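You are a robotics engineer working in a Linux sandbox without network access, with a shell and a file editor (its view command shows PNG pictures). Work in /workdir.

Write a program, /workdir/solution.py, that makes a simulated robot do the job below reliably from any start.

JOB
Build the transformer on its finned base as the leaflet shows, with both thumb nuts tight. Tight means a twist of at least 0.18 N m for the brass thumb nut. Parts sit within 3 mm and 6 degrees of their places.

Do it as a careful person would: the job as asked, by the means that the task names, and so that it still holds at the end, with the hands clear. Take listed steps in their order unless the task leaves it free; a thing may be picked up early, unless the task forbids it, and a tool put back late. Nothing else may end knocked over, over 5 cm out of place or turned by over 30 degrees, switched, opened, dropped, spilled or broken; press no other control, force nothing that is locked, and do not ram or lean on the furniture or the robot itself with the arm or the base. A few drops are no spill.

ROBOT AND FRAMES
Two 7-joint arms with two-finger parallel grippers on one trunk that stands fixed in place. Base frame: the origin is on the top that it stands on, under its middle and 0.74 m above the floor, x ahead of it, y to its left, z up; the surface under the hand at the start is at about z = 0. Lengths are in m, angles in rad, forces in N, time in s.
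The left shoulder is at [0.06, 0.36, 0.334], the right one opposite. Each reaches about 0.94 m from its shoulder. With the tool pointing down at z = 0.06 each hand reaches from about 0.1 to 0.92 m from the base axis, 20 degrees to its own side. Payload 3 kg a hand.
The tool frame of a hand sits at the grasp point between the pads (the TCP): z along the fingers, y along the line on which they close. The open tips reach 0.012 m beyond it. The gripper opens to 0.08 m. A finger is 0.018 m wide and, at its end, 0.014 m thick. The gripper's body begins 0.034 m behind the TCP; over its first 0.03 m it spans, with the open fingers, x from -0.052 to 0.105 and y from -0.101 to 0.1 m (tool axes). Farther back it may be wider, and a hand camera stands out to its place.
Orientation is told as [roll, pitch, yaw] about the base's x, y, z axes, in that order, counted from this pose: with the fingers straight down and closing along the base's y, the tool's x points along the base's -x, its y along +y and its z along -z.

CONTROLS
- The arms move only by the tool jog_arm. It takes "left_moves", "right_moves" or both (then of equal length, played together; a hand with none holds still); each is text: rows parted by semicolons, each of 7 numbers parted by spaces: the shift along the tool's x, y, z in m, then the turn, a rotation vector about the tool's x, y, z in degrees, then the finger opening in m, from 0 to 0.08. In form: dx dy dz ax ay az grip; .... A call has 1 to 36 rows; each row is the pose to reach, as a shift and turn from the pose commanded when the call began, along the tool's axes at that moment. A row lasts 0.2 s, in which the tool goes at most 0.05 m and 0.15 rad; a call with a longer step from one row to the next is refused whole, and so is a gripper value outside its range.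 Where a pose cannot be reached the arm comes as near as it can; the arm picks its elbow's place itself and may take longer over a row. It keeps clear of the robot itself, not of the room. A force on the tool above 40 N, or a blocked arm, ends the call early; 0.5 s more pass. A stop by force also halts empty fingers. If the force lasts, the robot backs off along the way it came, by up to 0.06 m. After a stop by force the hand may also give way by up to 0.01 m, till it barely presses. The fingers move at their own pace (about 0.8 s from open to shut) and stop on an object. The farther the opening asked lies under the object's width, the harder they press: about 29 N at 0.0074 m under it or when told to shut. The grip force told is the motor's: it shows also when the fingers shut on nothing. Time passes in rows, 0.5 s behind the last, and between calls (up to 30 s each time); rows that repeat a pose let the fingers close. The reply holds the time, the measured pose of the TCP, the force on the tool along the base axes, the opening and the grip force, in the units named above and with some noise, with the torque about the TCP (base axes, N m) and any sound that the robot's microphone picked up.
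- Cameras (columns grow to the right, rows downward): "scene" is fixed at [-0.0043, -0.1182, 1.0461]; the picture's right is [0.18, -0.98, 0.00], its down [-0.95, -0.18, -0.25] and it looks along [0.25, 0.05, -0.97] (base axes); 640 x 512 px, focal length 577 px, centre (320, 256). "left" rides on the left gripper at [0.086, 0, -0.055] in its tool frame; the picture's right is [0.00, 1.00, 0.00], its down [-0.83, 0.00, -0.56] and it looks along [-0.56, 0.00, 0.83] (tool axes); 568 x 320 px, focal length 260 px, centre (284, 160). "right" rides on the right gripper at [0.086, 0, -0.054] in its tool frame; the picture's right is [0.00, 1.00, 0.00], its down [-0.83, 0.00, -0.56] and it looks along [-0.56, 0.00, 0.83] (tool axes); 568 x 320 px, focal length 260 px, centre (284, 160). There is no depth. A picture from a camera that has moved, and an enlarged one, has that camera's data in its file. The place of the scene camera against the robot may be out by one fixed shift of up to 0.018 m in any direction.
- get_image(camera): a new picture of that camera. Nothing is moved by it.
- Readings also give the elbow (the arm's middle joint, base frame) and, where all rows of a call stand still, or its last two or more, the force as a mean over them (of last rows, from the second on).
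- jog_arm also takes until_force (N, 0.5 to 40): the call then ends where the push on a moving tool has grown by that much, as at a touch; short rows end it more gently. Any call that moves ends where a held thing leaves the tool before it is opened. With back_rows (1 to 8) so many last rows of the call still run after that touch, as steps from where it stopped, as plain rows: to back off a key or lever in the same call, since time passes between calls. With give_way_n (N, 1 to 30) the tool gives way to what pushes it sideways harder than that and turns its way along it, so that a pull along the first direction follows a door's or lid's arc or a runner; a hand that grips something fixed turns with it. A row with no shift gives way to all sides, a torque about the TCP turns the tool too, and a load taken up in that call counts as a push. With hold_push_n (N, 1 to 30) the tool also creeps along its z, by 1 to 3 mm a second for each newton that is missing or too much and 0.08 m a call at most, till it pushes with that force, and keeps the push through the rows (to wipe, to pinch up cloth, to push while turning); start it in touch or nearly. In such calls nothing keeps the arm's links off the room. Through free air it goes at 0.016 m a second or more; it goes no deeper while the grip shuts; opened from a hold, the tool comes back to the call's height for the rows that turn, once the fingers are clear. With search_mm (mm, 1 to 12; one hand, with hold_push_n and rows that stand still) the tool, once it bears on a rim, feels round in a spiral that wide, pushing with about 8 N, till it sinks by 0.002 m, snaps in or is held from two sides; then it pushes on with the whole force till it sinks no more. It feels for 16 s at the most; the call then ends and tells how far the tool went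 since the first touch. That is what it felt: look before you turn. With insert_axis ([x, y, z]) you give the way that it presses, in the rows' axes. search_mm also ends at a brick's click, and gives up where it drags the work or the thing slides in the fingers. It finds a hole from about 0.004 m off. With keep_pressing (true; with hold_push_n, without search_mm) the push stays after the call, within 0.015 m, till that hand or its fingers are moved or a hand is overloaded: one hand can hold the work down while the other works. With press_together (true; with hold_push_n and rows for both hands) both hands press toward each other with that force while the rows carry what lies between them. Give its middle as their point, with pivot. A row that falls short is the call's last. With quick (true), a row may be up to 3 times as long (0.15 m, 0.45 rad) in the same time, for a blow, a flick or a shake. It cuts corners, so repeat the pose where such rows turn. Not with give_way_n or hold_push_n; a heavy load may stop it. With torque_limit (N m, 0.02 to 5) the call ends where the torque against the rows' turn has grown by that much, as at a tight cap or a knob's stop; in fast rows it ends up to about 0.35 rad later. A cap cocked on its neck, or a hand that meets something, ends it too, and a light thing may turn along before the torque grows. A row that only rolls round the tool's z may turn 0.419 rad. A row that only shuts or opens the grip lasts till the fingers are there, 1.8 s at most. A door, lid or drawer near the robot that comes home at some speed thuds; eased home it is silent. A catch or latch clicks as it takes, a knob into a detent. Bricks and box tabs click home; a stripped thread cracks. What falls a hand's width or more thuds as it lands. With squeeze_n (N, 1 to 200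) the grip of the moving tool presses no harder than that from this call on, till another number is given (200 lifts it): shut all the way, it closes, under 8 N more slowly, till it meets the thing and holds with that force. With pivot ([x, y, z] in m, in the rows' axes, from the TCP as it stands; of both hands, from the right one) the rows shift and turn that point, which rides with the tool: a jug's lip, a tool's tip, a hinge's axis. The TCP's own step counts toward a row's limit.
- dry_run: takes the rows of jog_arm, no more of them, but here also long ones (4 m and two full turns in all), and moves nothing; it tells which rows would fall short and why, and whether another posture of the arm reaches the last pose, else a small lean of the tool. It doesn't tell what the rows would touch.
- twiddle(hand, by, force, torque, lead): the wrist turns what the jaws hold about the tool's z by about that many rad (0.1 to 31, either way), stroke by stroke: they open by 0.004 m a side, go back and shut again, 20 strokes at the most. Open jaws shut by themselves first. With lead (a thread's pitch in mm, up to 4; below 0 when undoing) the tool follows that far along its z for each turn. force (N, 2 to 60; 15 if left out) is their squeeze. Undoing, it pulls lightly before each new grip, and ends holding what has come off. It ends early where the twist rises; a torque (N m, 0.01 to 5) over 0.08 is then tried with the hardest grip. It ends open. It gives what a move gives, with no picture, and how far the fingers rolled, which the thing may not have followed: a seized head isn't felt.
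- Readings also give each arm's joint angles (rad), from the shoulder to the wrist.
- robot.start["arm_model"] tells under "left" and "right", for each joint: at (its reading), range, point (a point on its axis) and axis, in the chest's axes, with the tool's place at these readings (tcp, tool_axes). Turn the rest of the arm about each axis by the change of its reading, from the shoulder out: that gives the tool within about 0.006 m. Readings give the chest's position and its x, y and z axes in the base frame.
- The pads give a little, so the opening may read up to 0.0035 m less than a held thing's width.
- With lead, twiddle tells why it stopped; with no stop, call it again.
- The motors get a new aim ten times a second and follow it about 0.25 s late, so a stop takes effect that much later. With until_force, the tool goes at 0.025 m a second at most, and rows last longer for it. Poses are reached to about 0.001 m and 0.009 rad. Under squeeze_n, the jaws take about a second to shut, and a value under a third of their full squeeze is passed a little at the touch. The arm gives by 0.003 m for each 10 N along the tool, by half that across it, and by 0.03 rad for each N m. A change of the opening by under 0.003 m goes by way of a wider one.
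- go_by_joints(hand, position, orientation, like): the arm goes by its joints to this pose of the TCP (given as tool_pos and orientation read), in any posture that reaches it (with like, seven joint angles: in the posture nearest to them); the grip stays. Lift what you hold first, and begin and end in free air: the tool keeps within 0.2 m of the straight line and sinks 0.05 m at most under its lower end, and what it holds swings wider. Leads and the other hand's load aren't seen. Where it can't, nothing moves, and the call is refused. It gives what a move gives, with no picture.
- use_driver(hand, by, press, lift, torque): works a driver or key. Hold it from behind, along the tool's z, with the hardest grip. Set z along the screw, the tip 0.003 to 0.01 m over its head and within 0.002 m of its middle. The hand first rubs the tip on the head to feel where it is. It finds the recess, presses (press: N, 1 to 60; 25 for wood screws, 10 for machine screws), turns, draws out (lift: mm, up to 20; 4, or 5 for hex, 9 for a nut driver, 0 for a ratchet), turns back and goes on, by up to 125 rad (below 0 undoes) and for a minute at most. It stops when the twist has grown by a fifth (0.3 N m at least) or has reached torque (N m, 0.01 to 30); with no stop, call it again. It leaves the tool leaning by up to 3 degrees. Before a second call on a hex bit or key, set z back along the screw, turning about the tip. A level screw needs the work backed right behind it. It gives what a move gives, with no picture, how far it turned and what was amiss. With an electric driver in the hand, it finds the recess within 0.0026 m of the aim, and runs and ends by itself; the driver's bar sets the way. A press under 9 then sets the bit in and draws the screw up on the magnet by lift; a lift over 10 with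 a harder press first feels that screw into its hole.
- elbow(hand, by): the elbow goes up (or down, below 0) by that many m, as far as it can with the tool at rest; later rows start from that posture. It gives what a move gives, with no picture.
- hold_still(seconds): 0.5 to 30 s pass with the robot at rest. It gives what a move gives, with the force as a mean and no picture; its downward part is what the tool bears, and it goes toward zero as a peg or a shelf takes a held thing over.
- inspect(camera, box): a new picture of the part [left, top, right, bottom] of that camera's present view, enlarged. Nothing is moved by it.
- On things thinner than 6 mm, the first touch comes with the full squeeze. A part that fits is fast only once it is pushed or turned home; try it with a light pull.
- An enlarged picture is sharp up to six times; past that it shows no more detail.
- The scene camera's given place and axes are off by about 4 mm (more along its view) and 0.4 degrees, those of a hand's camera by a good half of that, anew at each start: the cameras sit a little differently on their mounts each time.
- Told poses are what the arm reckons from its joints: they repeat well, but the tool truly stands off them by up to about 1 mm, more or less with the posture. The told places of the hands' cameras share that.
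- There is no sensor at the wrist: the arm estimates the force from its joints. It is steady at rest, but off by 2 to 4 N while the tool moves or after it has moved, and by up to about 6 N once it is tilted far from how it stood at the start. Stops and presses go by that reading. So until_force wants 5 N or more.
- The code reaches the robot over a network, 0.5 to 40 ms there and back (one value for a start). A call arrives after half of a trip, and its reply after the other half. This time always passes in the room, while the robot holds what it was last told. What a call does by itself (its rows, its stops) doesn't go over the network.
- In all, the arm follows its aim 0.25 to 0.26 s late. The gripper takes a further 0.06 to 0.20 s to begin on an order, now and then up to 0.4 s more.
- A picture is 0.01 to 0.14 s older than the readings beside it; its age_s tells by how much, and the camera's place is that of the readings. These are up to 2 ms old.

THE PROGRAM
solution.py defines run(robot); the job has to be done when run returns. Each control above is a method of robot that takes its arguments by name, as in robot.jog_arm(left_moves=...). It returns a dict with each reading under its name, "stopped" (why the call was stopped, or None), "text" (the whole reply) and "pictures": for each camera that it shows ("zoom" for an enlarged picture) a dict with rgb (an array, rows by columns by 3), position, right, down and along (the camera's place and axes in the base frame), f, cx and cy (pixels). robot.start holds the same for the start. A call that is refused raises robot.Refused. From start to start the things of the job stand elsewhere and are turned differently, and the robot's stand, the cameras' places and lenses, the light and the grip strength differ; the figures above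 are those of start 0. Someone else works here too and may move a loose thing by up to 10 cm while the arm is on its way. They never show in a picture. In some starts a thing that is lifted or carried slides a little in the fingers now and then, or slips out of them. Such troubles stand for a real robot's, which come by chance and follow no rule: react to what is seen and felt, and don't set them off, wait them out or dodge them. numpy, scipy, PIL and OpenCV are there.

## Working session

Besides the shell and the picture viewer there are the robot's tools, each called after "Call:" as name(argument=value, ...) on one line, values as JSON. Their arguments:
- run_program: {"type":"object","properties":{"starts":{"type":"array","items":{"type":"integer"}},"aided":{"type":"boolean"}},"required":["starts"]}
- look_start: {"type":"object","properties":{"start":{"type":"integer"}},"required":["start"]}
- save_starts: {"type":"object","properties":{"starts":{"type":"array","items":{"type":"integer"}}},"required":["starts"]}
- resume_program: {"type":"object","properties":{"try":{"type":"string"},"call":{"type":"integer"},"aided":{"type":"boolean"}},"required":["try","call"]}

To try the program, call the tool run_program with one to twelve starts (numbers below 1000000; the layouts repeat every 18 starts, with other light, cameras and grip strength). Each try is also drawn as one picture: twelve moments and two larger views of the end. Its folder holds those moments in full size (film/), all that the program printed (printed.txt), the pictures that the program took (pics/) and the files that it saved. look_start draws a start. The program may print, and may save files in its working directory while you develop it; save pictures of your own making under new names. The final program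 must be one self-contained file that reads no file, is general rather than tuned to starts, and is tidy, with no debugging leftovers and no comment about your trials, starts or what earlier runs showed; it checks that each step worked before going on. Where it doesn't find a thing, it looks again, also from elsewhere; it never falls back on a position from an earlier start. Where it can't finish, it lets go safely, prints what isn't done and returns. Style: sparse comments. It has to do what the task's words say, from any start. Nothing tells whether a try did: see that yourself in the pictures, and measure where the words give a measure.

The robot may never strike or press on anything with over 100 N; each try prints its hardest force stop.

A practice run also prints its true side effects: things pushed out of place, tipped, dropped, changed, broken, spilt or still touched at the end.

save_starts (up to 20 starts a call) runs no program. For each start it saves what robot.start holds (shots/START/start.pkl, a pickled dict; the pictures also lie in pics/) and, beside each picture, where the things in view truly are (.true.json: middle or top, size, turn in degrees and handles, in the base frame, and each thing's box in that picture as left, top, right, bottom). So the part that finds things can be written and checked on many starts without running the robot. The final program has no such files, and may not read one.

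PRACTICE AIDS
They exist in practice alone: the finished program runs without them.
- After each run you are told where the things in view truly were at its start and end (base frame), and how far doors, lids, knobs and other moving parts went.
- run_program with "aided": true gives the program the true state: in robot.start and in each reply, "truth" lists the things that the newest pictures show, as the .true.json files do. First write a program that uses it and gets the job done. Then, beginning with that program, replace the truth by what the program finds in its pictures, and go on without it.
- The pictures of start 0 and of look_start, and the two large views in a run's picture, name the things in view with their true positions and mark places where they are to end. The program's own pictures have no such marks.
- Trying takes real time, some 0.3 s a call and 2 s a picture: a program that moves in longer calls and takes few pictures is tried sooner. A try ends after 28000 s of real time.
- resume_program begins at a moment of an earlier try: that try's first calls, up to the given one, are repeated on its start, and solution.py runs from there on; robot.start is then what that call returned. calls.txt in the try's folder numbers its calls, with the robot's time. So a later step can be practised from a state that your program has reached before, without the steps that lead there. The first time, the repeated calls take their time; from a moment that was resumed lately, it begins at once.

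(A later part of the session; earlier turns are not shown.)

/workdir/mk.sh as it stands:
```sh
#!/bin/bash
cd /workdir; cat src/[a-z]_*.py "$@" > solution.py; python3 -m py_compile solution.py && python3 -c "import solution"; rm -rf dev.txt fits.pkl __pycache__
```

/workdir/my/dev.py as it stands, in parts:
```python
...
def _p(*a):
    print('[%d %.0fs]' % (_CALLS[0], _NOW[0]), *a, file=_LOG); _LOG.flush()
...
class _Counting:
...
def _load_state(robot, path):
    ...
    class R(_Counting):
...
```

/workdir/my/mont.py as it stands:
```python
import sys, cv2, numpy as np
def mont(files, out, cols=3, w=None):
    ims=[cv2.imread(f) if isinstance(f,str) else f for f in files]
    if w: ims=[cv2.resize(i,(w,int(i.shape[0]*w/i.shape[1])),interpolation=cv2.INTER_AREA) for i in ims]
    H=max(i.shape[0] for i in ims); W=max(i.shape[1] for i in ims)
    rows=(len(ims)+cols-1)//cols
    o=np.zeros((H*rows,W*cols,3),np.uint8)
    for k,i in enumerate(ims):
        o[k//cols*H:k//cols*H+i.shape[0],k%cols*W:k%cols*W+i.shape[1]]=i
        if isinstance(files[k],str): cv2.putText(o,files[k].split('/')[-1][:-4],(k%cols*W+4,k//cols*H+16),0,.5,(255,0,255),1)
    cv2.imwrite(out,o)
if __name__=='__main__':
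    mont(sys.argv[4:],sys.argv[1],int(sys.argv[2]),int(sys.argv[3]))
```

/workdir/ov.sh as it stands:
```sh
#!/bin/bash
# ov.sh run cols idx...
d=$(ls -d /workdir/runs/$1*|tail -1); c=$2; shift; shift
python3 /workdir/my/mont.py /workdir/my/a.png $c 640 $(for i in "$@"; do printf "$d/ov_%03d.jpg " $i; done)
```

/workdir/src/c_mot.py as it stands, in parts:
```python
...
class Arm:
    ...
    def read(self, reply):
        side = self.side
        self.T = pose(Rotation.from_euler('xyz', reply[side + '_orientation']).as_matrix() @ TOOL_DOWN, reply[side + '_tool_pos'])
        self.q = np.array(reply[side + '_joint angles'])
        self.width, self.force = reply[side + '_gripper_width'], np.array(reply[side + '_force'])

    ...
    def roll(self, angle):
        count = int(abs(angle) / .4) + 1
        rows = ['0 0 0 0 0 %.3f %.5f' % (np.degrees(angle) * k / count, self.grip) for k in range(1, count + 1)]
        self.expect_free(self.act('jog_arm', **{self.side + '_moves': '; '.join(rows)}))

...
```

```bash
cd /workdir && sed -n 322,336p runs/027_start12/calls.txt | cut -c1-200; grep -n "twiddle" runs/026_start12/calls.txt | cut -c1-400; grep  "REPLY\|NUT\|!!\|STATE\|>> screw\|locate base\|refit base" runs/027_start4/dev.txt | cut -c1-200 | sed -n 60,220p
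```

```text
322 591.6 s twiddle
323 593.6 s jog_arm
324 593.6 s get_image
325 602.4 s twiddle
326 604.3 s jog_arm
327 604.4 s get_image
328 613.5 s twiddle
329 615.4 s jog_arm
330 615.4 s get_image
331 624.5 s twiddle
332 626.5 s jog_arm
333 626.5 s get_image
334 635.3 s twiddle
335 637.3 s jog_arm
336 637.3 s get_image
251:251 348.0 s twiddle
253:253 411.9 s twiddle
255:255 475.4 s twiddle
[274 392s] NUT [0.1 -0.8 3.0|-0.4 0.5 -0.0] -5.2 0.0 22.308999999999997
[275 400s] REPLY {'stopped': None, 'time': 400.5, 'fingers rolled': 2.601, 'strokes': 2} [0.12, -0.03, -0.18]
[277 402s]   fit#120 refit base share 0.83 n 218 d [0.1 -0.5 0.6|0.0 0.0 -0.4] 
[277 402s] NUT [-0.0 -0.2 2.3|-0.6 0.5 -0.0] -5.2 0.0 24.909999999999997
[278 412s] REPLY {'stopped': None, 'time': 411.6, 'fingers rolled': 2.601, 'strokes': 2} [0.36, 0.04, -0.07]
[280 414s]   fit#122 refit base share 0.78 n 195 d [0.2 0.2 -0.4|-0.1 -0.2 0.2] 
[280 414s] NUT [0.4 -0.8 2.0|-0.4 0.3 -0.0] -5.2 0.0 27.510999999999996
[282 424s] REPLY {'stopped': None, 'time': 423.6, 'fingers rolled': 2.601, 'strokes': 2} [0.31, -0.03, -0.14]
[284 426s]   fit#124 refit base share 0.83 n 222 d [0.4 -0.8 0.6|0.0 -0.0 -0.7] 
[284 426s] NUT [-0.1 -0.3 1.5|-0.4 0.5 -0.0] -5.2 0.0 30.111999999999995
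[286 436s] REPLY {'stopped': None, 'time': 436.1, 'fingers rolled': 2.601, 'strokes': 2} [0.22, 0.06, -0.05]
[288 438s]   fit#126 refit base share 0.88 n 215 d [0.2 -0.4 -0.3|0.0 -0.0 -0.2] 
[288 438s] NUT [-0.1 -0.1 1.0|-0.4 0.6 -0.0] -5.2 0.0 32.712999999999994
[290 449s] REPLY {'stopped': None, 'time': 448.6, 'fingers rolled': 2.601, 'strokes': 2} [0.26, 0.01, -0.1]
[292 450s]   fit#128 refit base share 0.86 n 217 d [0.4 -0.2 0.0|0.0 -0.0 -0.4] 
[292 450s] NUT [0.1 -0.0 0.5|-0.4 0.4 -0.0] -5.2 0.0 35.31399999999999
[293 452s] STATE state6 293
[307 469s] !! pick the left arm fell short
[313 473s]   fit#133 refit base share 0.98 n 301 d [0.4 -0.2 -0.3|-0.0 0.0 0.4] 
[316 474s]   fit#135 refit base share 0.95 n 234 d [-0.1 0.1 -0.4|0.1 0.1 0.0] 
[319 478s]   fit#137 refit base share 0.91 n 205 d [-0.1 0.2 0.0|0.0 0.0 -0.0] 
[319 478s] >> screw left second nut  
[320 485s] REPLY {'stopped': None, 'time': 485.4, 'fingers rolled': 1.501, 'strokes': 2} [0.16, 0.06, -0.05]
[322 487s]   fit#139 refit base share 0.92 n 231 d [-0.7 -0.2 1.1|-0.0 0.0 -0.4] 
[322 487s] NUT [0.2 -0.1 5.4|-0.4 0.3 -0.0] -5.1000000000000005 0.1 1.501
[324 497s] REPLY {'stopped': None, 'time': 497.4, 'fingers rolled': 2.601, 'strokes': 2} [0.22, 0.0, -0.21]
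[326 499s]   fit#141 refit base share 0.83 n 233 d [-0.1 -0.3 0.2|0.0 0.1 0.2] 
[326 499s] NUT [0.1 -0.1 5.0|-0.4 0.2 -0.0] -5.2 0.0 4.102
[327 509s] REPLY {'stopped': None, 'time': 509.0, 'fingers rolled': 2.601, 'strokes': 2} [0.18, 0.0, -0.22]
[329 511s]   fit#143 refit base share 0.92 n 232 d [-0.4 -0.1 0.2|-0.0 0.1 -0.2] 
[329 511s] NUT [0.4 -0.0 4.2|-0.3 0.2 -0.0] -5.2 0.0 6.703
[330 520s] REPLY {'stopped': None, 'time': 519.7, 'fingers rolled': 2.601, 'strokes': 2} [0.34, 0.0, -0.08]
[332 522s]   fit#145 refit base share 0.85 n 231 d [0.1 -0.0 0.1|0.0 0.1 0.3] 
[332 522s] NUT [0.4 0.1 3.8|-0.2 0.1 -0.0] -5.2 0.0 9.304
[334 532s] REPLY {'stopped': None, 'time': 532.1, 'fingers rolled': 2.601, 'strokes': 2} [0.21, -0.04, -0.13]
[336 534s]   fit#147 refit base share 0.86 n 231 d [0.0 0.2 -0.2|0.0 0.1 0.1] 
[336 534s] NUT [0.3 0.0 3.5|-0.4 0.2 -0.0] -5.2 0.0 11.905000000000001
[338 544s] REPLY {'stopped': None, 'time': 544.5, 'fingers rolled': 2.601, 'strokes': 2} [0.15, 0.03, -0.17]
[340 546s]   fit#149 refit base share 0.91 n 232 d [-0.3 -0.3 -0.1|0.0 0.1 -0.2] 
[340 546s] NUT [0.4 0.2 3.0|-0.2 0.2 -0.0] -5.2 0.0 14.506
[341 556s] REPLY {'stopped': None, 'time': 555.5, 'fingers rolled': 2.601, 'strokes': 2} [0.22, -0.05, -0.24]
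[343 558s]   fit#151 refit base share 0.86 n 230 d [0.0 0.1 -0.2|0.0 0.1 0.2] 
[343 558s] NUT [0.3 0.2 2.7|-0.2 0.2 -0.0] -5.2 0.0 17.107
[345 568s] REPLY {'stopped': None, 'time': 568.1, 'fingers rolled': 2.601, 'strokes': 2} [0.1, 0.08, -0.13]
[347 570s]   fit#153 refit base share 0.94 n 230 d [-0.0 0.1 0.0|0.0 0.1 -0.1] 
[347 570s] NUT [0.3 0.1 2.3|-0.2 0.2 -0.0] -5.2 0.0 19.708
[349 580s] REPLY {'stopped': None, 'time': 579.8, 'fingers rolled': 2.601, 'strokes': 2} [0.24, -0.04, -0.13]
[351 582s]   fit#155 refit base share 0.85 n 231 d [-0.1 -0.4 0.0|0.0 0.1 -0.1] 
[351 582s] NUT [0.4 0.2 1.8|-0.2 0.3 -0.0] -5.2 0.0 22.308999999999997
[353 592s] REPLY {'stopped': None, 'time': 591.7, 'fingers rolled': 2.601, 'strokes': 2} [0.19, 0.01, -0.23]
[355 594s]   fit#157 refit base share 0.86 n 229 d [0.0 0.3 0.1|0.0 0.1 0.3] 
[355 594s] NUT [0.3 0.1 1.5|-0.4 0.2 -0.0] -5.2 0.0 24.909999999999997
[356 602s] REPLY {'stopped': None, 'time': 602.5, 'fingers rolled': 2.601, 'strokes': 2} [0.24, -0.18, -0.15]
[358 604s]   fit#159 refit base share 0.86 n 230 d [-0.1 -0.1 0.1|0.0 0.1 0.1] 
[358 604s] NUT [0.3 0.1 1.0|-0.2 0.2 -0.0] -5.2 0.0 27.510999999999996
[359 614s] REPLY {'stopped': None, 'time': 613.8, 'fingers rolled': 2.601, 'strokes': 2} [0.24, 0.01, -0.15]
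[361 616s]   fit#161 refit base share 0.85 n 229 d [-0.1 0.1 -0.2|0.0 0.1 -0.1] 
[361 616s] NUT [0.3 0.0 0.7|-0.2 0.2 -0.0] -5.2 0.0 30.111999999999995
[362 625s] REPLY {'stopped': None, 'time': 625.4, 'fingers rolled': 2.601, 'strokes': 2} [0.16, 0.13, -0.34]
[364 627s]   fit#163 refit base share 0.85 n 230 d [-0.0 -0.0 -0.1|0.0 0.1 0.0] 
[364 627s] NUT [0.3 -0.0 0.4|-0.3 0.2 -0.0] -5.2 0.0 32.712999999999994
[366 638s] REPLY {'stopped': None, 'time': 637.5, 'fingers rolled': 2.601, 'strokes': 2} [0.28, -0.07, -0.26]
[368 640s]   fit#165 refit base share 0.93 n 229 d [0.2 -0.1 0.1|-0.0 0.1 -0.1] 
[368 640s] NUT [0.3 -0.1 -0.1|-0.2 0.2 -0.0] -5.2 0.0 35.31399999999999
[370 650s] REPLY {'stopped': None, 'time': 649.8, 'fingers rolled': 2.601, 'strokes': 2} [0.21, -0.11, -0.12]
[372 652s]   fit#167 refit base share 0.84 n 232 d [-0.1 -0.4 0.0|0.0 0.1 0.4] 
[372 652s] NUT [0.3 -0.0 -0.5|-0.4 0.1 -0.0] -5.2 0.0 37.91499999999999
[374 663s] REPLY {'stopped': None, 'time': 662.9, 'fingers rolled': 2.601, 'strokes': 2} [-0.02, 0.05, -0.26]
[376 665s]   fit#169 refit base share 0.74 n 234 d [-0.2 -1.2 -0.7|0.0 -0.0 -0.1] 
[376 665s] NUT [-0.5 1.8 0.7|-0.6 0.3 -0.0] -5.2 0.0 40.51599999999999
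[378 677s] REPLY {'stopped': None, 'time': 676.9, 'fingers rolled': 2.601, 'strokes': 2} [-0.05, 0.01, -0.13]
[380 679s]   fit#171 refit base share 0.80 n 230 d [-0.7 0.8 0.2|0.1 0.1 -1.2] 
[380 679s] NUT [-0.5 2.0 0.6|-0.8 0.5 -0.0] -5.2 0.0 43.11699999999999
[382 690s] REPLY {'stopped': None, 'time': 690.1, 'fingers rolled': 2.601, 'strokes': 2} [0.09, -0.06, -0.13]
[384 692s]   fit#173 refit base share 0.76 n 230 d [-0.5 -0.1 -0.1|0.1 0.1 -0.8] 
[384 692s] NUT [-0.4 1.9 0.5|-0.6 0.4 -0.0] -5.2 0.0 45.71799999999999
[386 703s] REPLY {'stopped': None, 'time': 703.3, 'fingers rolled': 2.601, 'strokes': 2} [0.26, 0.18, -0.11]
[388 705s]   fit#175 refit base share 0.77 n 230 d [0.4 0.4 -0.7|0.1 0.1 0.2] 
[388 705s] NUT [-0.8 1.9 1.2|-0.7 0.3 -0.0] -5.2 0.0 48.31899999999999
[390 718s] REPLY {'stopped': None, 'time': 717.7, 'fingers rolled': 2.601, 'strokes': 2} [0.3, -0.13, -0.16]
[392 720s]   fit#177 refit base share 0.81 n 228 d [-0.3 -0.1 0.2|0.0 -0.0 -0.4] 
[392 720s] NUT [-0.9 1.8 1.3|-0.8 0.4 -0.0] -5.2 0.0 50.91999999999999
[394 731s] REPLY {'stopped': None, 'time': 731.0, 'fingers rolled': 2.601, 'strokes': 2} [0.25, -0.08, -0.23]
[396 733s]   fit#179 refit base share 0.78 n 230 d [-0.4 0.9 -0.2|0.1 0.0 -1.8] 
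[396 733s] NUT [-0.7 2.2 1.2|-0.6 0.4 -0.0] -5.2 0.0 53.52099999999999
[398 745s] REPLY {'stopped': None, 'time': 744.7, 'fingers rolled': 2.601, 'strokes': 2} [0.12, -0.03, -0.1]
[400 747s]   fit#181 refit base share 0.72 n 237 d [-0.1 -1.1 0.5|0.1 -0.0 -0.8] 
[400 747s] NUT [-0.6 1.8 1.0|-0.7 0.3 -0.0] -5.2 0.0 56.121999999999986
[402 758s] REPLY {'stopped': None, 'time': 758.5, 'fingers rolled': 2.601, 'strokes': 2} [0.44, -0.04, -0.11]
[404 760s]   fit#183 refit base share 0.77 n 234 d [-0.9 -0.5 0.4|0.1 0.0 -0.9] 
[404 760s] NUT [-0.5 1.9 0.7|-0.9 0.4 -0.0] -5.2 0.0 58.722999999999985
[406 772s] REPLY {'stopped': None, 'time': 772.4, 'fingers rolled': 2.601, 'strokes': 2} [0.11, -0.07, -0.2]
[408 774s]   fit#185 refit base share 0.70 n 234 d [-0.4 -0.7 -0.4|0.1 0.0 -0.1] 
[408 774s] NUT [-0.7 2.1 1.2|-1.0 0.4 -0.0] -5.2 0.0 61.323999999999984
[410 786s] REPLY {'stopped': None, 'time': 786.2, 'fingers rolled': 2.601, 'strokes': 2} [0.19, 0.01, -0.3]
[412 788s]   fit#187 refit base share 0.69 n 242 d [-0.6 -0.8 0.3|0.1 -0.0 -1.7] 
[412 788s] NUT [-0.6 1.7 0.8|-0.9 0.4 -0.0] -5.2 0.0 63.92499999999998
[414 800s] REPLY {'stopped': None, 'time': 799.5, 'fingers rolled': 2.601, 'strokes': 2} [0.33, -0.06, -0.19]
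[416 801s]   fit#189 refit base share 0.89 n 234 d [0.1 1.8 0.7|-0.0 0.0 -1.3] 
[416 801s] NUT [0.3 -0.1 -0.7|-0.4 0.0 -0.0] -5.2 0.0 66.52599999999998
[418 813s] REPLY {'stopped': None, 'time': 813.2, 'fingers rolled': 2.601, 'strokes': 2} [0.1, -0.14, -0.14]
[420 815s]   fit#191 refit base share 0.89 n 242 d [-0.3 -0.5 -0.0|0.0 0.1 -0.6] 
[420 815s] NUT [0.1 -0.1 -0.5|-0.4 0.1 -0.0] -5.2 0.0 69.12699999999998
[421 826s] REPLY {'stopped': None, 'time': 825.5, 'fingers rolled': 2.601, 'strokes': 2} [0.34, 0.03, -0.15]
[423 828s]   fit#193 refit base share 0.89 n 244 d [-1.0 -0.5 0.2|0.0 0.1 -1.2] 
[423 828s] NUT [0.1 0.0 -0.7|-0.4 0.2 -0.0] -5.2 0.0 71.72799999999998
[425 839s] REPLY {'stopped': None, 'time': 838.7, 'fingers rolled': 2.601, 'strokes': 2} [0.24, 0.14, -0.1]
[427 841s]   fit#195 refit base share 0.90 n 242 d [-0.1 0.2 -0.2|0.0 0.1 -1.0] 
[427 841s] NUT [0.2 0.1 -0.6|-0.4 0.2 -0.0] -5.2 0.0 74.32899999999998
[428 851s] REPLY {'stopped': None, 'time': 851.2, 'fingers rolled': 2.601, 'strokes': 2} [0.18, -0.16, -0.19]
[430 853s]   fit#197 refit base share 0.91 n 248 d [-0.9 -0.8 -0.0|0.0 0.1 -1.1] 
[430 853s] NUT [0.2 0.1 -0.6|-0.3 0.1 -0.0] -5.2 0.0 76.92999999999998
[432 864s] REPLY {'stopped': None, 'time': 864.5, 'fingers rolled': 2.601, 'strokes': 2} [0.14, -0.04, -0.09]
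[434 866s]   fit#199 refit base share 0.92 n 243 d [-0.2 -0.2 0.0|0.0 0.1 -0.6] 
[434 866s] NUT [0.2 0.0 -0.6|-0.4 0.1 -0.0] -5.2 0.0 79.53099999999998
[436 877s] REPLY {'stopped': None, 'time': 877.3, 'fingers rolled': 2.601, 'strokes': 2} [0.01, 0.04, -0.25]
[438 879s]   fit#201 refit base share 0.89 n 219 d [-1.3 0.5 -0.1|0.0 0.1 -1.7] 
[438 879s] NUT [0.2 0.2 -0.7|-0.4 0.2 -0.0] -5.2 0.0 82.13199999999998
[440 891s] REPLY {'stopped': None, 'time': 891.1, 'fingers rolled': 2.601, 'strokes': 2} [0.34, -0.13, -0.1]
[442 893s]   fit#203 refit base share 0.84 n 237 d [-0.4 0.4 -1.1|0.0 -0.2 -2.0] 
[442 893s] NUT [-0.2 -0.6 0.7|-0.4 0.0 -0.0] -5.2 0.0 84.73299999999998
[444 904s] REPLY {'stopped': None, 'time': 904.3, 'fingers rolled': 2.601, 'strokes': 2} [0.14, 0.06, -0.12]
[446 906s]   fit#205 refit base share 0.77 n 237 d [-0.3 0.1 -0.3|-0.0 -0.2 -1.3] 
[446 906s] NUT [-0.1 -0.7 0.7|-0.3 0.0 -0.0] -5.2 0.0 87.33399999999997
[448 918s] REPLY {'stopped': None, 'time': 917.6, 'fingers rolled': 2.601, 'strokes': 2} [0.34, -0.06, -0.21]
[450 920s]   fit#207 refit base share 0.79 n 235 d [-0.7 0.8 -0.0|0.0 -0.2 -2.2] 
[450 920s] NUT [-0.1 -0.5 0.8|-0.1 -0.1 0.0] -5.2 0.0 89.93499999999997
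[452 931s] REPLY {'stopped': None, 'time': 930.8, 'fingers rolled': 2.601, 'strokes': 2} [0.21, 0.02, -0.18]
[454 933s]   fit#209 refit base share 0.80 n 261 d [-0.3 -0.1 0.6|-0.0 -0.3 -1.4] 
[454 933s] NUT [-0.1 -0.3 0.2|-0.2 -0.1 0.0] -5.2 0.0 92.53599999999997
[456 945s] REPLY {'stopped': None, 'time': 944.6, 'fingers rolled': 2.601, 'strokes': 2} [0.27, -0.02, -0.19]
[458 947s]   fit#211 refit base share 0.80 n 264 d [-0.4 -0.1 -0.1|-0.0 -0.2 -1.1] 
[458 947s] NUT [-0.1 -0.3 0.3|-0.2 -0.0 0.0] -5.2 0.0 95.13699999999997
[460 958s] REPLY {'stopped': None, 'time': 958.2, 'fingers rolled': 2.601, 'strokes': 2} [0.33, -0.13, -0.27]
[462 960s]   fit#213 refit base share 0.78 n 265 d [-0.2 0.5 0.1|0.0 -0.2 -2.6] 
[462 960s] NUT [-0.0 -0.3 0.2|-0.4 -0.1 0.0] -5.2 0.0 97.73799999999997
[464 972s] REPLY {'stopped': None, 'time': 972.4, 'fingers rolled': 2.601, 'strokes': 2} [0.21, 0.04, -0.2]
[466 974s]   fit#215 refit base share 0.80 n 266 d [-0.3 0.5 0.1|0.0 -0.2 -1.4] 
[466 974s] NUT [0.0 -0.0 0.0|-0.2 -0.0 0.0] -5.2 0.0 100.33899999999997
[468 994s] REPLY {'stopped': 'the twist at the wrist rose to the torque asked for', 'time': 994.0, 'fingers rolled': 1.431, 'strokes': 3} [0.23, 0.03, -0.3]
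[469 995s] STATE state7 469
[471 997s]   fit#217 refit base share 0.98 n 123 d [-0.3 0.2 -0.5|0.0 0.1 -0.7] 
[473 1000s] >> screw left first nut  
[475 1001s]   fit#219 refit base share 0.86 n 277 d [-0.6 0.1 1.1|0.0 0.2 -0.1] 
[475 1001s] NUT [0.2 -0.3 0.3|-0.5 0.1 -0.0] -4.2 1.1 0.0
[476 1011s] REPLY {'stopped': None, 'time': 1011.0, 'fingers rolled': 2.601, 'strokes': 2} [0.35, 0.11, -0.04]
[478 1013s]   fit#221 refit base share 0.89 n 292 d [0.4 -0.1 -0.3|0.1 0.2 -0.2] 
[478 1013s] NUT [0.3 -0.3 0.2|-0.6 0.1 -0.0] -5.1000000000000005 0.1 2.601
[480 1024s] REPLY {'stopped': None, 'time': 1024.5, 'fingers rolled': 2.601, 'strokes': 2} [0.16, -0.02, -0.18]
[482 1026s]   fit#223 refit base share 0.86 n 264 d [0.1 0.1 0.1|0.1 0.3 -1.0] 
[482 1026s] NUT [0.1 -0.4 0.2|-0.6 0.1 -0.0] -5.2 0.1 5.202
[484 1046s] REPLY {'stopped': None, 'time': 1046.3, 'fingers rolled': 2.601, 'strokes': 3} [0.29, -0.12, -0.18]
[486 1048s]   fit#225 refit base share 0.85 n 273 d [-0.0 0.6 0.1|0.1 0.2 -0.8] 
[486 1048s] NUT [0.2 -0.4 0.2|-0.6 0.1 -0.0] -5.2 0.0 7.803
[488 1060s] REPLY {'stopped': None, 'time': 1059.8, 'fingers rolled': 2.601, 'strokes': 2} [0.17, 0.09, -0.25]
[490 1062s]   fit#227 refit base share 0.91 n 278 d [0.2 -0.5 -0.1|0.1 0.3 -1.3] 
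[490 1062s] NUT [0.2 -0.2 -0.0|-0.5 0.1 -0.0] -5.2 0.0 10.404
[492 1073s] REPLY {'stopped': None, 'time': 1073.1, 'fingers rolled': 2.601, 'strokes': 2} [0.19, 0.15, -0.1]
[494 1075s]   fit#229 refit base share 0.95 n 291 d [0.2 0.4 -0.1|0.1 0.2 -0.4] 
[494 1075s] NUT [0.2 -0.4 0.1|-0.6 0.1 -0.0] -5.2 0.0 13.004999999999999
[496 1086s] REPLY {'stopped': None, 'time': 1086.4, 'fingers rolled': 2.601, 'strokes': 2} [0.37, -0.15, -0.25]
```

```bash
cd /workdir && ./ov.sh 027_start0 3 10 11 17 33 34 35
```

```text
(no output)
```

View /workdir/my/a.png

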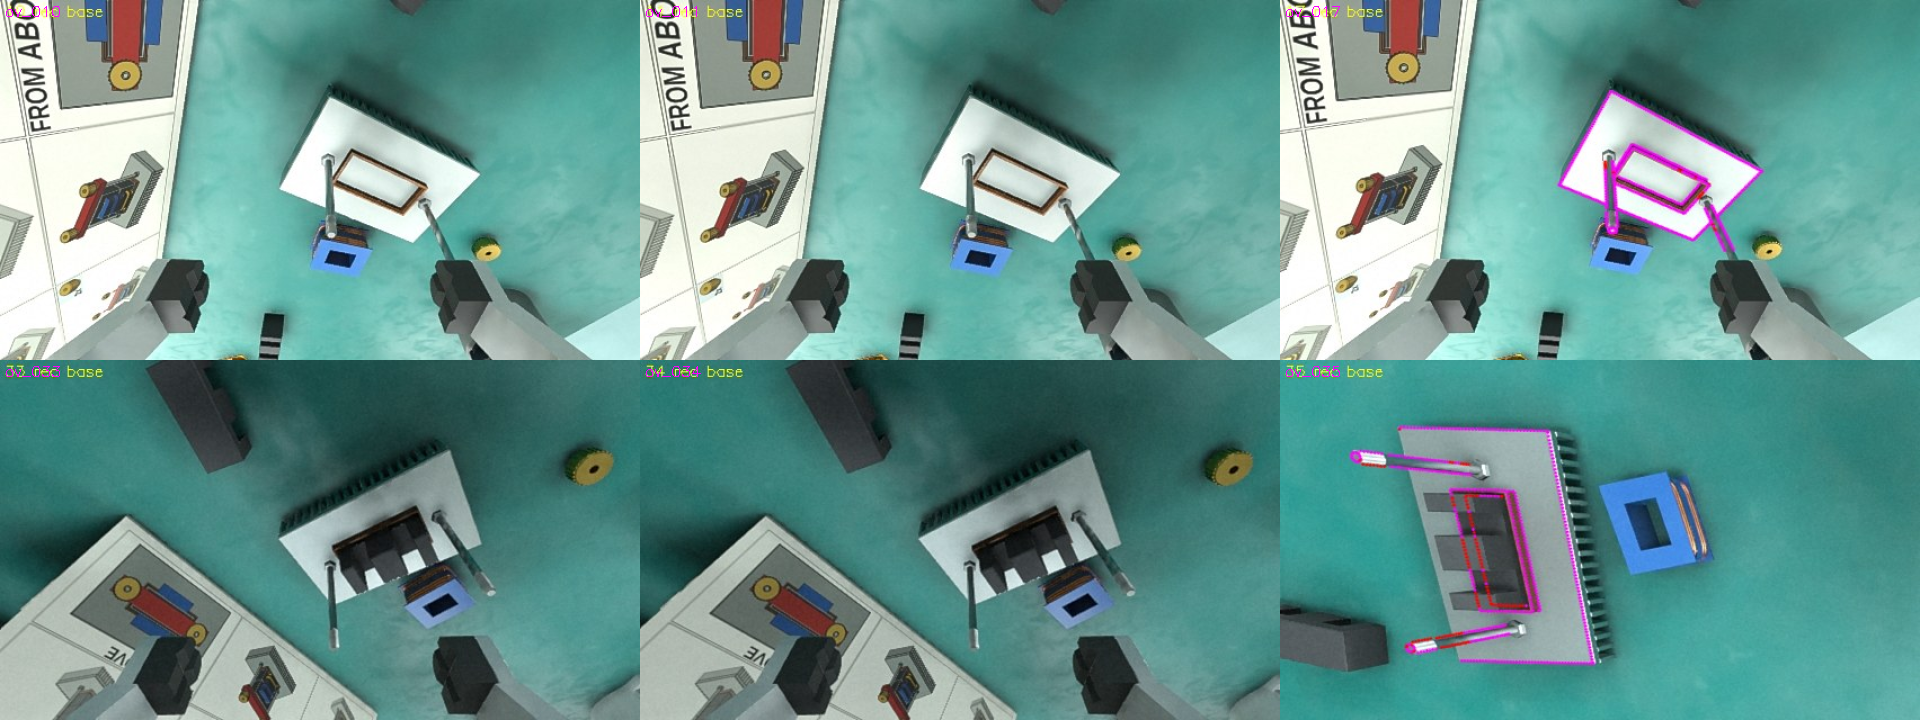

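```bash
cd /workdir && cat > my/p3.py <<'EOF'

def _truth(b, side='left'):
    r = b.cell.robot.get_image(camera=side)
    return ' '.join('%s %s %.1f' % (t['name'][-4:], np.round(np.array(t['centre']) * 1e3, 1), t['yaw']) for t in r.get('truth', []) if 'nut' in t['name'] or 'base' in t['name'])
def run(robot):
    b = _load_state(robot, '/workdir/runs/027_start12/state6.pkl')
    arm = b.cell.arms[0]; R = b.cell.robot
    def step(a, g, dz=0, n=3, **k):
        r = R.jog_arm(left_moves='; '.join(['0 0 %.5f 0 0 %.3f %.4f' % (dz, np.degrees(a), g)] * n), **k); arm.read(r)
        return r
    def show(tag, r, t=False):
        _p(tag, 'q7 %.3f' % arm.q[6], 'w %.1f' % (arm.width * 1e3), 'ff', r['left_finger_force'], 'F', arm.force, 'M', r['left_wrist_torque'], r['stopped'] or '', _truth(b) if t else '')
    r = step(0, .04); show('start', r, True); _p(r['text'])
    for k in range(6): show('free+', step(.15, .04))
    for k in range(3): 
        r = R.hold_still(seconds=1.0); show('still', r)
    _p(r['text'])
    for k in range(6): show('free-', step(-.15, .04))
    for k in range(3): 
        r = R.hold_still(seconds=1.0); show('still', r)
    for rep in range(2):
        show('shut', step(0, 0, n=1), True)
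        for k in range(32):
            r = step(.15, 0, .15 / 6283)
            show('turn', r, k % 2 == 1)
            if 'crack' in r['text']: _p(r['text'])
        show('open', step(0, .04, n=1), True)
        arm.grip = .04; arm.roll(-4.8)
EOF
./mk.sh my/dev.py my/p3.py
```

```text
(no output)
```

Call:
resume_program(try="027_start12", call=333, aided=true)

```text
start 12: the program ran to its end; ended at 731 s after 126 calls; force stops 0; side effects: none; picture: runs/028_start12/film.png
truly, at the start (base frame, m): transformer base middle [0.358, 0.022, 0.055], turned 97.0 degrees; ferrite core middle [0.252, -0.048, 0.016], turned -97.0 degrees; wound coil middle [0.299, 0.179, 0.009], turned -58.0 degrees; wound coil middle [0.244, 0.315, 0.014], turned -139.0 degrees; ferrite core middle [0.315, -0.182, 0.016], turned -116.0 degrees; clamp bar middle [0.303, -0.262, 0.005], turned -3.0 degrees; brass thumb nut middle [0.509, -0.195, 0.008], turned -13.0 degrees; brass thumb nut middle [0.356, -0.105, 0.008], turned -29.0 degrees; leaflet middle [0.568, 0.071, 0.133], turned -87.0 degrees
truly, at the end (base frame, m): transformer base middle [0.4, -0.049, 0.055], turned -38.0 degrees; ferrite core middle [0.4, -0.049, 0.042], turned 142.0 degrees; wound coil middle [0.4, -0.049, 0.044], turned 143.0 degrees; wound coil middle [0.4, -0.049, 0.066], turned 143.0 degrees; ferrite core middle [0.399, -0.049, 0.075], turned 143.0 degrees; clamp bar middle [0.399, -0.049, 0.096], turned -37.0 degrees; brass thumb nut middle [0.363, -0.021, 0.109], turned -114.0 degrees; brass thumb nut middle [0.437, -0.078, 0.11], turned -30.0 degrees; leaflet middle [0.578, 0.071, 0.133], turned -86.0 degrees
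```

```bash
cd /workdir && cut -c1-220 runs/028_start12/dev.txt
```

```text
[262 0s] start q7 -1.147 w 40.0 ff 0.0 F [-0.3  1.   0.8] M [-0.03, -0.29, 0.03]  base [357.  26.  55.] 96.0  nut [362. -21. 109.] -88.0  nut [352.  72. 110.] 103.0
[262 0s] time: 627.8
left_tool_pos: [0.3619, -0.0229, 0.1157]
left_orientation: [-0.009, -0.002, -2.354]
left_force: [-0.3, 1.0, 0.8]
left_mean force: [-0.2, 1.0, 0.92]
left_wrist_torque: [-0.03, -0.29, 0.03]
left_gripper_width: 0.04
left_finger_force: 0.0
left_joint angles: [0.082, 0.318, 0.773, 2.421, -0.431, 0.543, -1.147]
left_elbow: [0.209, 0.29, 0.6159]
right_tool_pos: [0.1676, -0.7436, 0.4414]
right_orientation: [0.004, -0.141, -1.298]
right_force: [-3.2, 2.9, 0.6]
right_mean force: [-3.25, 2.84, 0.49]
right_wrist_torque: [-0.27, -0.33, -0.03]
right_gripper_width: 0.066
right_finger_force: 0.0
right_joint angles: [-1.264, -0.6, -0.028, 2.402, -0.016, 1.199, 0.016]
right_elbow: [0.024, -0.2549, 0.6409]
left joints allow a turn about the tool's z of: [2.967, -3.491]
chest position: [0.0, 0.0002, 0.334]
chest axes: [[1.0, 0.0, 0.0], [0.0, 1.0, 0.0], [0.0, 0.0, 1.0]]
[263 0s] free+ q7 -1.279 w 40.0 ff 0.1 F [0.9 0.6 0.6] M [0.01, 0.05, 0.21]  
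[264 0s] free+ q7 -1.410 w 40.0 ff 0.0 F [0.4 1.7 0.8] M [0.08, -0.12, 0.05]  
[265 0s] free+ q7 -1.548 w 40.0 ff 0.0 F [1.2 0.5 1.1] M [0.07, -0.07, -0.01]  
[266 0s] free+ q7 -1.681 w 40.0 ff 0.1 F [0.  2.1 0.4] M [-0.15, -0.29, 0.01]  
[267 0s] free+ q7 -1.808 w 40.0 ff 0.0 F [ 0.3  1.3 -0.6] M [0.02, -0.11, -0.06]  
[268 0s] free+ q7 -1.937 w 40.0 ff 0.0 F [0.8 1.3 1.4] M [0.0, -0.04, 0.01]  
[269 0s] still q7 -1.937 w 40.0 ff 0.0 F [0.8 1.3 1.4] M [0.04, 0.0, -0.01]  
[270 0s] still q7 -1.937 w 40.0 ff 0.2 F [0.8 1.3 1.4] M [0.01, 0.02, -0.03]  
[271 0s] still q7 -1.937 w 40.0 ff 0.1 F [0.8 1.3 1.4] M [0.01, -0.01, -0.02]  
[271 0s] time: 639.1
left_tool_pos: [0.3618, -0.0227, 0.1157]
left_orientation: [-0.005, -0.003, 3.033]
left_force: [0.9, 1.1, 1.3]
left_mean force: [0.92, 1.04, 1.34]
left_wrist_torque: [0.01, -0.01, -0.02]
left_gripper_width: 0.04
left_finger_force: 0.1
left_joint angles: [-0.077, 0.382, 0.923, 2.41, -0.579, 0.579, -1.937]
left_elbow: [0.2291, 0.307, 0.6091]
right_tool_pos: [0.1676, -0.7436, 0.4414]
right_orientation: [0.004, -0.141, -1.298]
right_force: [-3.1, 2.4, -0.4]
right_mean force: [-3.0, 2.61, -0.58]
right_wrist_torque: [-0.23, -0.33, -0.01]
right_gripper_width: 0.066
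right_finger_force: 0.1
right_joint angles: [-1.262, -0.6, -0.028, 2.402, -0.016, 1.199, 0.016]
right_elbow: [0.024, -0.2549, 0.6409]
chest position: [0.0, 0.0002, 0.334]
chest axes: [[1.0, 0.0, 0.0], [0.0, 1.0, 0.0], [0.0, 0.0, 1.0]]
[272 0s] free- q7 -1.808 w 40.0 ff 0.0 F [-0.4  1.6  0.1] M [0.0, -0.06, 0.21]  
[273 0s] free- q7 -1.679 w 40.0 ff 0.0 F [0.  3.5 0.3] M [-0.15, -0.01, -0.01]  
[274 0s] free- q7 -1.550 w 40.0 ff 0.1 F [1.2 0.9 0.5] M [-0.19, 0.07, 0.06]  
[275 0s] free- q7 -1.419 w 40.0 ff 0.0 F [0.5 1.8 1.1] M [-0.11, -0.02, 0.21]  
[276 0s] free- q7 -1.288 w 40.0 ff 0.0 F [0.4 1.1 0.5] M [0.09, -0.05, 0.1]  
[277 0s] free- q7 -1.150 w 40.0 ff 0.1 F [-0.2  1.3  1.4] M [-0.27, -0.18, 0.08]  
[278 0s] still q7 -1.150 w 40.0 ff 0.0 F [-0.2  1.3  1.4] M [-0.23, -0.14, -0.01]  
[279 0s] still q7 -1.150 w 40.0 ff 0.0 F [-0.2  1.3  1.4] M [-0.24, -0.11, 0.1]  
[280 0s] still q7 -1.150 w 40.0 ff 0.1 F [-0.2  1.3  1.4] M [-0.19, -0.16, 0.04]  
[282 0s] shut q7 -1.152 w 24.6 ff 45.0 F [-0.9  2.6  2.6] M [-0.09, -0.28, -0.03]  base [357.  25.  55.] 96.0  nut [362. -21. 109.] -89.0  nut [352.  72. 110.] 103.0
[283 0s] turn q7 -1.286 w 24.6 ff 44.7 F [-2.5  4.5  4.8] M [0.0, 0.16, 0.16]  
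[285 0s] turn q7 -1.419 w 24.6 ff 44.7 F [-2.6  4.5  5.2] M [0.07, -0.02, 0.05]  base [357.  25.  55.] 96.0  nut [362. -21. 109.] -106.0  nut [353.  72. 110.] 103.0
[286 0s] turn q7 -1.552 w 24.6 ff 45.3 F [-1.5  7.2  1.5] M [0.08, -0.22, 0.1]  
[288 0s] turn q7 -1.688 w 24.6 ff 45.0 F [-1.7  7.   4.2] M [0.0, -0.18, 0.09]  base [357.  25.  55.] 96.0  nut [362. -21. 109.] -123.0  nut [353.  72. 110.] 103.0
[289 0s] turn q7 -1.819 w 24.6 ff 45.0 F [-2.6  5.   3.4] M [-0.06, -0.32, 0.27]  
[291 0s] turn q7 -1.948 w 24.6 ff 45.1 F [-3.5  4.8  2. ] M [-0.12, -0.31, 0.24]  base [358.  25.  55.] 96.0  nut [362. -22. 109.] -140.0  nut [353.  72. 110.] 103.0
[292 0s] turn q7 -2.082 w 24.6 ff 44.6 F [-1.5  6.1  1.4] M [-0.23, -0.13, 0.12]  
[294 0s] turn q7 -2.213 w 24.6 ff 44.9 F [-1.8  5.5  3.2] M [0.22, -0.34, 0.12]  base [358.  25.  55.] 96.0  nut [363. -22. 109.] -158.0  nut [353.  72. 110.] 103.0
[295 0s] turn q7 -2.340 w 24.6 ff 45.5 F [-2.   6.5  1.7] M [-0.16, -0.13, -0.03]  
[297 0s] turn q7 -2.470 w 24.6 ff 45.6 F [-2.7  5.4  2.2] M [0.16, -0.41, -0.07]  base [358.  25.  55.] 96.0  nut [363. -22. 109.] -175.0  nut [353.  72. 110.] 104.0
[298 0s] turn q7 -2.601 w 24.6 ff 44.9 F [-1.1  5.7  2.6] M [0.24, -0.09, 0.13]  
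[300 0s] turn q7 -2.731 w 24.6 ff 45.2 F [-3.2  6.1  2. ] M [0.05, -0.38, 0.03]  base [358.  25.  55.] 96.0  nut [363. -22. 109.] 168.0  nut [353.  71. 110.] 104.0
[301 0s] turn q7 -2.861 w 24.6 ff 44.9 F [0.9 4.7 0.8] M [-0.21, 0.04, 0.01]  
[303 0s] turn q7 -2.995 w 24.6 ff 45.1 F [0.3 3.2 1.8] M [-0.02, -0.46, 0.18]  base [358.  25.  55.] 96.0  nut [363. -22. 109.] 151.0  nut [353.  71. 110.] 104.0
[304 0s] turn q7 -3.121 w 24.6 ff 45.4 F [1.8 4.5 0.4] M [-0.18, -0.02, 0.08]  
[306 0s] turn q7 -3.252 w 24.6 ff 45.2 F [1.1 4.1 0.9] M [-0.08, -0.12, 0.11]  base [358.  25.  55.] 96.0  nut [363. -22. 109.] 134.0  nut [353.  71. 110.] 103.0
[307 0s] turn q7 -3.386 w 24.6 ff 44.6 F [1.7 5.3 2.3] M [-0.26, -0.24, 0.16]  
[309 0s] turn q7 -3.520 w 24.6 ff 45.2 F [1.3 5.7 0.7] M [-0.2, -0.44, 0.05]  base [358.  24.  55.] 96.0  nut [362. -22. 109.] 116.0  nut [353.  71. 110.] 103.0
[310 0s] turn q7 -3.627 w 24.6 ff 45.3 F [-0.2  5.6  2.1] M [-0.07, -0.45, 0.17]  
[312 0s] turn q7 -3.643 w 24.6 ff 45.1 F [-0.4  3.7  0.9] M [-0.21, -0.07, 0.21]  base [357.  24.  55.] 95.0  nut [361. -23. 109.] 99.0  nut [352.  71. 110.] 103.0
[313 0s] turn q7 -3.646 w 24.6 ff 44.6 F [-1.2  4.7  0.8] M [-0.02, -0.12, -0.04]  
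[315 0s] turn q7 -3.646 w 24.6 ff 45.0 F [-1.3  3.6  1.4] M [-0.07, -0.25, -0.07]  base [357.  24.  55.] 95.0  nut [362. -22. 109.] 96.0  nut [353.  71. 110.] 103.0
[316 0s] turn q7 -3.646 w 24.6 ff 45.2 F [-1.   3.9  1.3] M [-0.03, -0.2, -0.02]  
[318 0s] turn q7 -3.646 w 24.6 ff 44.8 F [-0.9  4.   1.4] M [-0.02, -0.18, 0.01]  base [357.  24.  55.] 95.0  nut [362. -22. 109.] 96.0  nut [353.  71. 110.] 103.0
[319 0s] turn q7 -3.646 w 24.6 ff 45.3 F [-0.8  3.9  1.1] M [-0.11, -0.13, -0.07]  
[321 0s] turn q7 -3.646 w 24.6 ff 45.3 F [-0.8  4.   1. ] M [-0.08, -0.16, -0.02]  base [357.  24.  55.] 95.0  nut [362. -22. 109.] 96.0  nut [353.  71. 110.] 103.0
[322 0s] turn q7 -3.646 w 24.6 ff 45.2 F [-0.7  3.9  1.2] M [-0.09, -0.18, 0.0]  
[324 0s] turn q7 -3.646 w 24.6 ff 44.5 F [-0.8  3.6  1.1] M [-0.1, -0.19, 0.0]  base [357.  24.  55.] 95.0  nut [362. -22. 109.] 96.0  nut [353.  71. 110.] 103.0
[325 0s] turn q7 -3.646 w 24.6 ff 45.0 F [-0.6  3.4  0.9] M [-0.08, -0.18, 0.01]  
[327 0s] turn q7 -3.646 w 24.6 ff 44.8 F [-0.6  3.4  0.9] M [-0.09, -0.2, 0.03]  base [357.  24.  55.] 95.0  nut [362. -22. 109.] 96.0  nut [353.  71. 110.] 103.0
[328 0s] turn q7 -3.646 w 24.6 ff 44.9 F [-0.5  3.5  0.9] M [-0.09, -0.17, 0.06]  
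[330 0s] turn q7 -3.646 w 24.6 ff 44.8 F [-0.4  3.2  1.2] M [-0.05, -0.15, 0.08]  base [357.  24.  55.] 95.0  nut [362. -22. 109.] 96.0  nut [353.  71. 110.] 103.0
[332 0s] open q7 -3.646 w 39.6 ff 0.0 F [0.8 1.4 0.7] M [-0.08, -0.03, 0.04]  base [357.  24.  55.] 95.0  nut [362. -22. 109.] 96.0  nut [353.  71. 110.] 103.0
[333 688s] left jog_arm <module><_run_code  p [361.1 -23.1 115.5]  w 39.6 F [-0.6  1.1  1.4]  
[335 688s] shut q7 1.126 w 24.9 ff 45.3 F [0.3 1.7 0.4] M [0.11, -0.02, 0.19]  base [357.  24.  55.] 95.0  nut [362. -22. 109.] 96.0  nut [353.  71. 110.] 103.0
[336 688s] turn q7 0.976 w 24.6 ff 45.2 F [1.9 2.8 1.5] M [-0.32, 0.19, -0.08]  
[338 688s] turn q7 0.838 w 24.6 ff 45.0 F [0.8 2.7 2.4] M [-0.43, 0.06, 0.04]  base [357.  24.  55.] 95.0  nut [362. -22. 109.] 81.0  nut [353.  71. 110.] 103.0
[339 688s] turn q7 0.684 w 24.6 ff 45.0 F [0.7 1.7 0.7] M [-0.24, -0.1, 0.13]  
[341 688s] turn q7 0.541 w 24.6 ff 44.9 F [0.9 2.9 1.3] M [-0.26, -0.15, 0.27]  base [357.  24.  55.] 95.0  nut [362. -22. 109.] 64.0  nut [353.  71. 110.] 103.0
[342 688s] turn q7 0.391 w 24.6 ff 44.6 F [1.2 2.  2.7] M [-0.22, -0.04, 0.1]  
[344 688s] turn q7 0.244 w 24.6 ff 45.0 F [-0.9  0.9  2.4] M [0.04, -0.01, 0.37]  base [357.  24.  55.] 95.0  nut [362. -22. 109.] 49.0  nut [353.  71. 110.] 103.0
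[345 688s] turn q7 0.101 w 24.6 ff 45.0 F [ 0.7  0.8 -0.1] M [0.21, -0.15, 0.11]  
[347 688s] turn q7 -0.047 w 24.6 ff 45.3 F [-0.4 -0.2  0.7] M [0.13, -0.32, 0.4]  base [357.  24.  55.] 95.0  nut [362. -22. 109.] 34.0  nut [353.  71. 110.] 103.0
[348 688s] turn q7 -0.197 w 24.6 ff 45.1 F [-0.1  2.2  1.6] M [-0.15, -0.14, 0.35]  
[350 688s] turn q7 -0.349 w 24.9 ff 45.1 F [-1.1  5.   1.6] M [-0.19, -0.01, 0.4]  base [362.  25.  55.] 89.0  nut [362. -22. 109.] 20.0  nut [363.  72. 110.] 97.0
[351 688s] turn q7 -0.501 w 24.9 ff 44.5 F [-0.3  5.   0.8] M [-0.21, -0.4, 0.21]  
[353 688s] turn q7 -0.648 w 24.9 ff 45.2 F [-3.5  3.6  0.9] M [0.01, -0.09, 0.21]  base [376.  23.  55.] 73.0  nut [362. -22. 109.] 2.0  nut [390.  68. 110.] 80.0
[354 688s] turn q7 -0.798 w 24.9 ff 44.7 F [0.5 1.1 1.4] M [-0.03, -0.01, 0.3]  
[356 688s] turn q7 -0.951 w 24.9 ff 45.3 F [-0.2  6.8  0.8] M [-0.46, -0.13, 0.18]  base [389.  17.  55.] 56.0  nut [363. -22. 109.] -15.0  nut [415.  56. 110.] 64.0
[357 688s] turn q7 -1.093 w 24.9 ff 44.9 F [1.  4.5 3.5] M [-0.13, 0.07, 0.33]  
[359 688s] turn q7 -1.246 w 25.3 ff 45.0 F [0.  1.8 1.2] M [-0.01, 0.04, 0.28]  base [393.  13.  55.] 48.0  nut [362. -22. 109.] -23.0  nut [425.  48. 110.] 56.0
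[360 688s] turn q7 -1.400 w 25.1 ff 45.3 F [0.4 0.5 0.7] M [-0.12, 0.1, 0.16]  
[362 688s] turn q7 -1.545 w 24.6 ff 45.3 F [0.2 2.9 3.2] M [-0.15, 0.05, 0.35]  base [393.  13.  55.] 48.0  nut [362. -22. 109.] -24.0  nut [425.  48. 110.] 56.0
[363 688s] turn q7 -1.693 w 24.6 ff 44.5 F [-1.2  1.9  0.5] M [-0.15, -0.51, 0.12]  
[365 688s] turn q7 -1.840 w 24.6 ff 45.3 F [-0.8  2.5  1.1] M [-0.05, -0.09, 0.46]  base [400.   5.  55.] 35.0  nut [362. -22. 109.] -38.0  nut [439.  32. 110.] 43.0
[366 688s] turn q7 -1.993 w 24.6 ff 45.3 F [0.5 1.7 0.6] M [-0.25, -0.03, 0.55]  
[368 688s] turn q7 -2.136 w 24.6 ff 44.8 F [1.4 2.6 1.2] M [0.12, -0.08, 0.34]  base [406.  -6.  55.] 19.0  nut [362. -22. 109.] -54.0  nut [450.   9. 110.] 27.0
[369 688s] turn q7 -2.292 w 24.6 ff 45.0 F [ 0.1  2.2 -0.3] M [-0.29, -0.16, 0.2]  
[371 688s] turn q7 -2.443 w 24.6 ff 45.0 F [3.8 3.5 0.9] M [-0.14, 0.05, 0.58]  base [410. -19.  55.] 3.0  nut [363. -22. 109.] -71.0  nut [457. -17. 110.] 11.0
[372 688s] turn q7 -2.587 w 24.9 ff 45.2 F [-1.9  0.1  1.2] M [0.05, -0.06, 0.33]  
[374 688s] turn q7 -2.738 w 24.9 ff 44.9 F [1.7 5.2 1.3] M [0.0, -0.28, 0.52]  base [408. -32.  55.] -13.0  nut [363. -21. 109.] -88.0  nut [454. -42. 110.] -5.0
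[375 688s] turn q7 -2.892 w 24.9 ff 45.0 F [0.9 1.2 1.1] M [-0.03, 0.0, 0.15]  
[377 688s] turn q7 -3.037 w 24.9 ff 45.4 F [ 1.   6.4 -0.1] M [-0.3, -0.01, 0.32]  base [403. -43.  55.] -29.0  nut [362. -21. 109.] -105.0  nut [444. -66. 110.] -21.0
[378 688s] turn q7 -3.185 w 24.9 ff 45.3 F [0.3 1.3 0.1] M [0.02, -0.18, 0.43]  
[380 688s] turn q7 -3.341 w 25.3 ff 44.5 F [-0.1  2.   1.1] M [-0.14, -0.54, 0.22]  base [400. -50.  55.] -37.0  nut [362. -21. 109.] -114.0  nut [437. -78. 110.] -30.0
[381 688s] turn q7 -3.491 w 25.1 ff 44.8 F [-1.1  1.7  1.2] M [-0.04, -0.1, 0.1]  
[383 688s] turn q7 -3.634 w 24.6 ff 44.9 F [0.3 4.8 1.2] M [-0.14, -0.23, 0.41]  base [400. -49.  55.] -38.0  nut [363. -21. 109.] -114.0  nut [437. -78. 110.] -30.0
[385 688s] open q7 -3.643 w 39.6 ff 0.0 F [-0.5  2.   1.8] M [-0.23, -0.17, 0.2]  base [400. -49.  55.] -38.0  nut [363. -21. 109.] -114.0  nut [437. -78. 110.] -30.0
[386 731s] left jog_arm <module><_run_code  p [361.7 -22.3 115.4]  w 39.6 F [0.5 1.7 1.3]  
```

```bash
cd /workdir && cat > my/p3.py <<'EOF'

def _truth(b, side='left'):
    r = b.cell.robot.get_image(camera=side)
    return ' '.join('%s %s %.1f' % (t['name'][-4:], np.round(np.array(t['centre']) * 1e3, 1), t['yaw']) for t in r.get('truth', []) if 'nut' in t['name'] or 'base' in t['name'])
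def run(robot):
    b = _load_state(robot, '/workdir/runs/027_start12/state6.pkl')
    arm = b.cell.arms[0]; R = b.cell.robot
    def step(a, g, dz=0, n=3, m=1, **k):
        r = R.jog_arm(left_moves='; '.join('0 0 %.5f 0 0 %.3f %.4f' % (dz * min(1, j / m), np.degrees(a) * min(1, j / m), g) for j in range(1, n + m)), **k); arm.read(r)
        return r
    def show(tag, r, t=False):
        _p(tag, 'yaw %.3f' % r['left_orientation'][2], 'q7 %.3f' % arm.q[6], 'w %.1f' % (arm.width * 1e3), 'ff', r['left_finger_force'], 'F', arm.force, 'M', r['left_wrist_torque'][2], r['stopped'] or '', _truth(b) if t else '')
    show('back', step(-2.2, .04, m=7))
    show('shut', step(0, 0, n=1), True)
    show('turn', step(3.0, 0, .0005, m=10), True)
    show('still', step(0, 0))
    show('open', step(0, .04))
    show('back', step(-3.0, .04, m=10))
    for sq in (10, 15, 20, 25, 29, 35):
        show('shut %d' % sq, step(0, 0, squeeze_n=sq), True)
        M = []
        for k in range(14 if sq == 10 else 8):
            r = step(.1, 0); M.append(r['left_wrist_torque'][2])
            show('turn', r, k % 4 == 3)
        show('still', step(0, 0), True)
        show('open', step(0, .04))
        _p('mean', np.mean(M[-6:]))
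        show('back', step(-.8, .04, m=3))
EOF
./mk.sh my/dev.py my/p3.py
```

```text
(no output)
```

Call:
resume_program(try="027_start12", call=333, aided=true)

```text
start 12: the program ran to its end; ended at 739 s after 111 calls; force stops 0; side effects: none; picture: runs/029_start12/film.png
truly, at the start (base frame, m): transformer base middle [0.358, 0.022, 0.055], turned 97.0 degrees; ferrite core middle [0.252, -0.048, 0.016], turned -97.0 degrees; wound coil middle [0.299, 0.179, 0.009], turned -58.0 degrees; wound coil middle [0.244, 0.315, 0.014], turned -139.0 degrees; ferrite core middle [0.315, -0.182, 0.016], turned -116.0 degrees; clamp bar middle [0.303, -0.262, 0.005], turned -3.0 degrees; brass thumb nut middle [0.509, -0.195, 0.008], turned -13.0 degrees; brass thumb nut middle [0.356, -0.105, 0.008], turned -29.0 degrees; leaflet middle [0.568, 0.071, 0.133], turned -87.0 degrees
truly, at the end (base frame, m): transformer base middle [0.357, 0.025, 0.055], turned 95.0 degrees; ferrite core middle [0.357, 0.024, 0.042], turned -85.0 degrees; wound coil middle [0.357, 0.024, 0.044], turned -85.0 degrees; wound coil middle [0.357, 0.024, 0.066], turned -84.0 degrees; ferrite core middle [0.358, 0.023, 0.075], turned -84.0 degrees; clamp bar middle [0.358, 0.024, 0.096], turned 95.0 degrees; brass thumb nut middle [0.361, -0.022, 0.109], turned 34.0 degrees; leaflet middle [0.568, 0.071, 0.133], turned -87.0 degrees
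```

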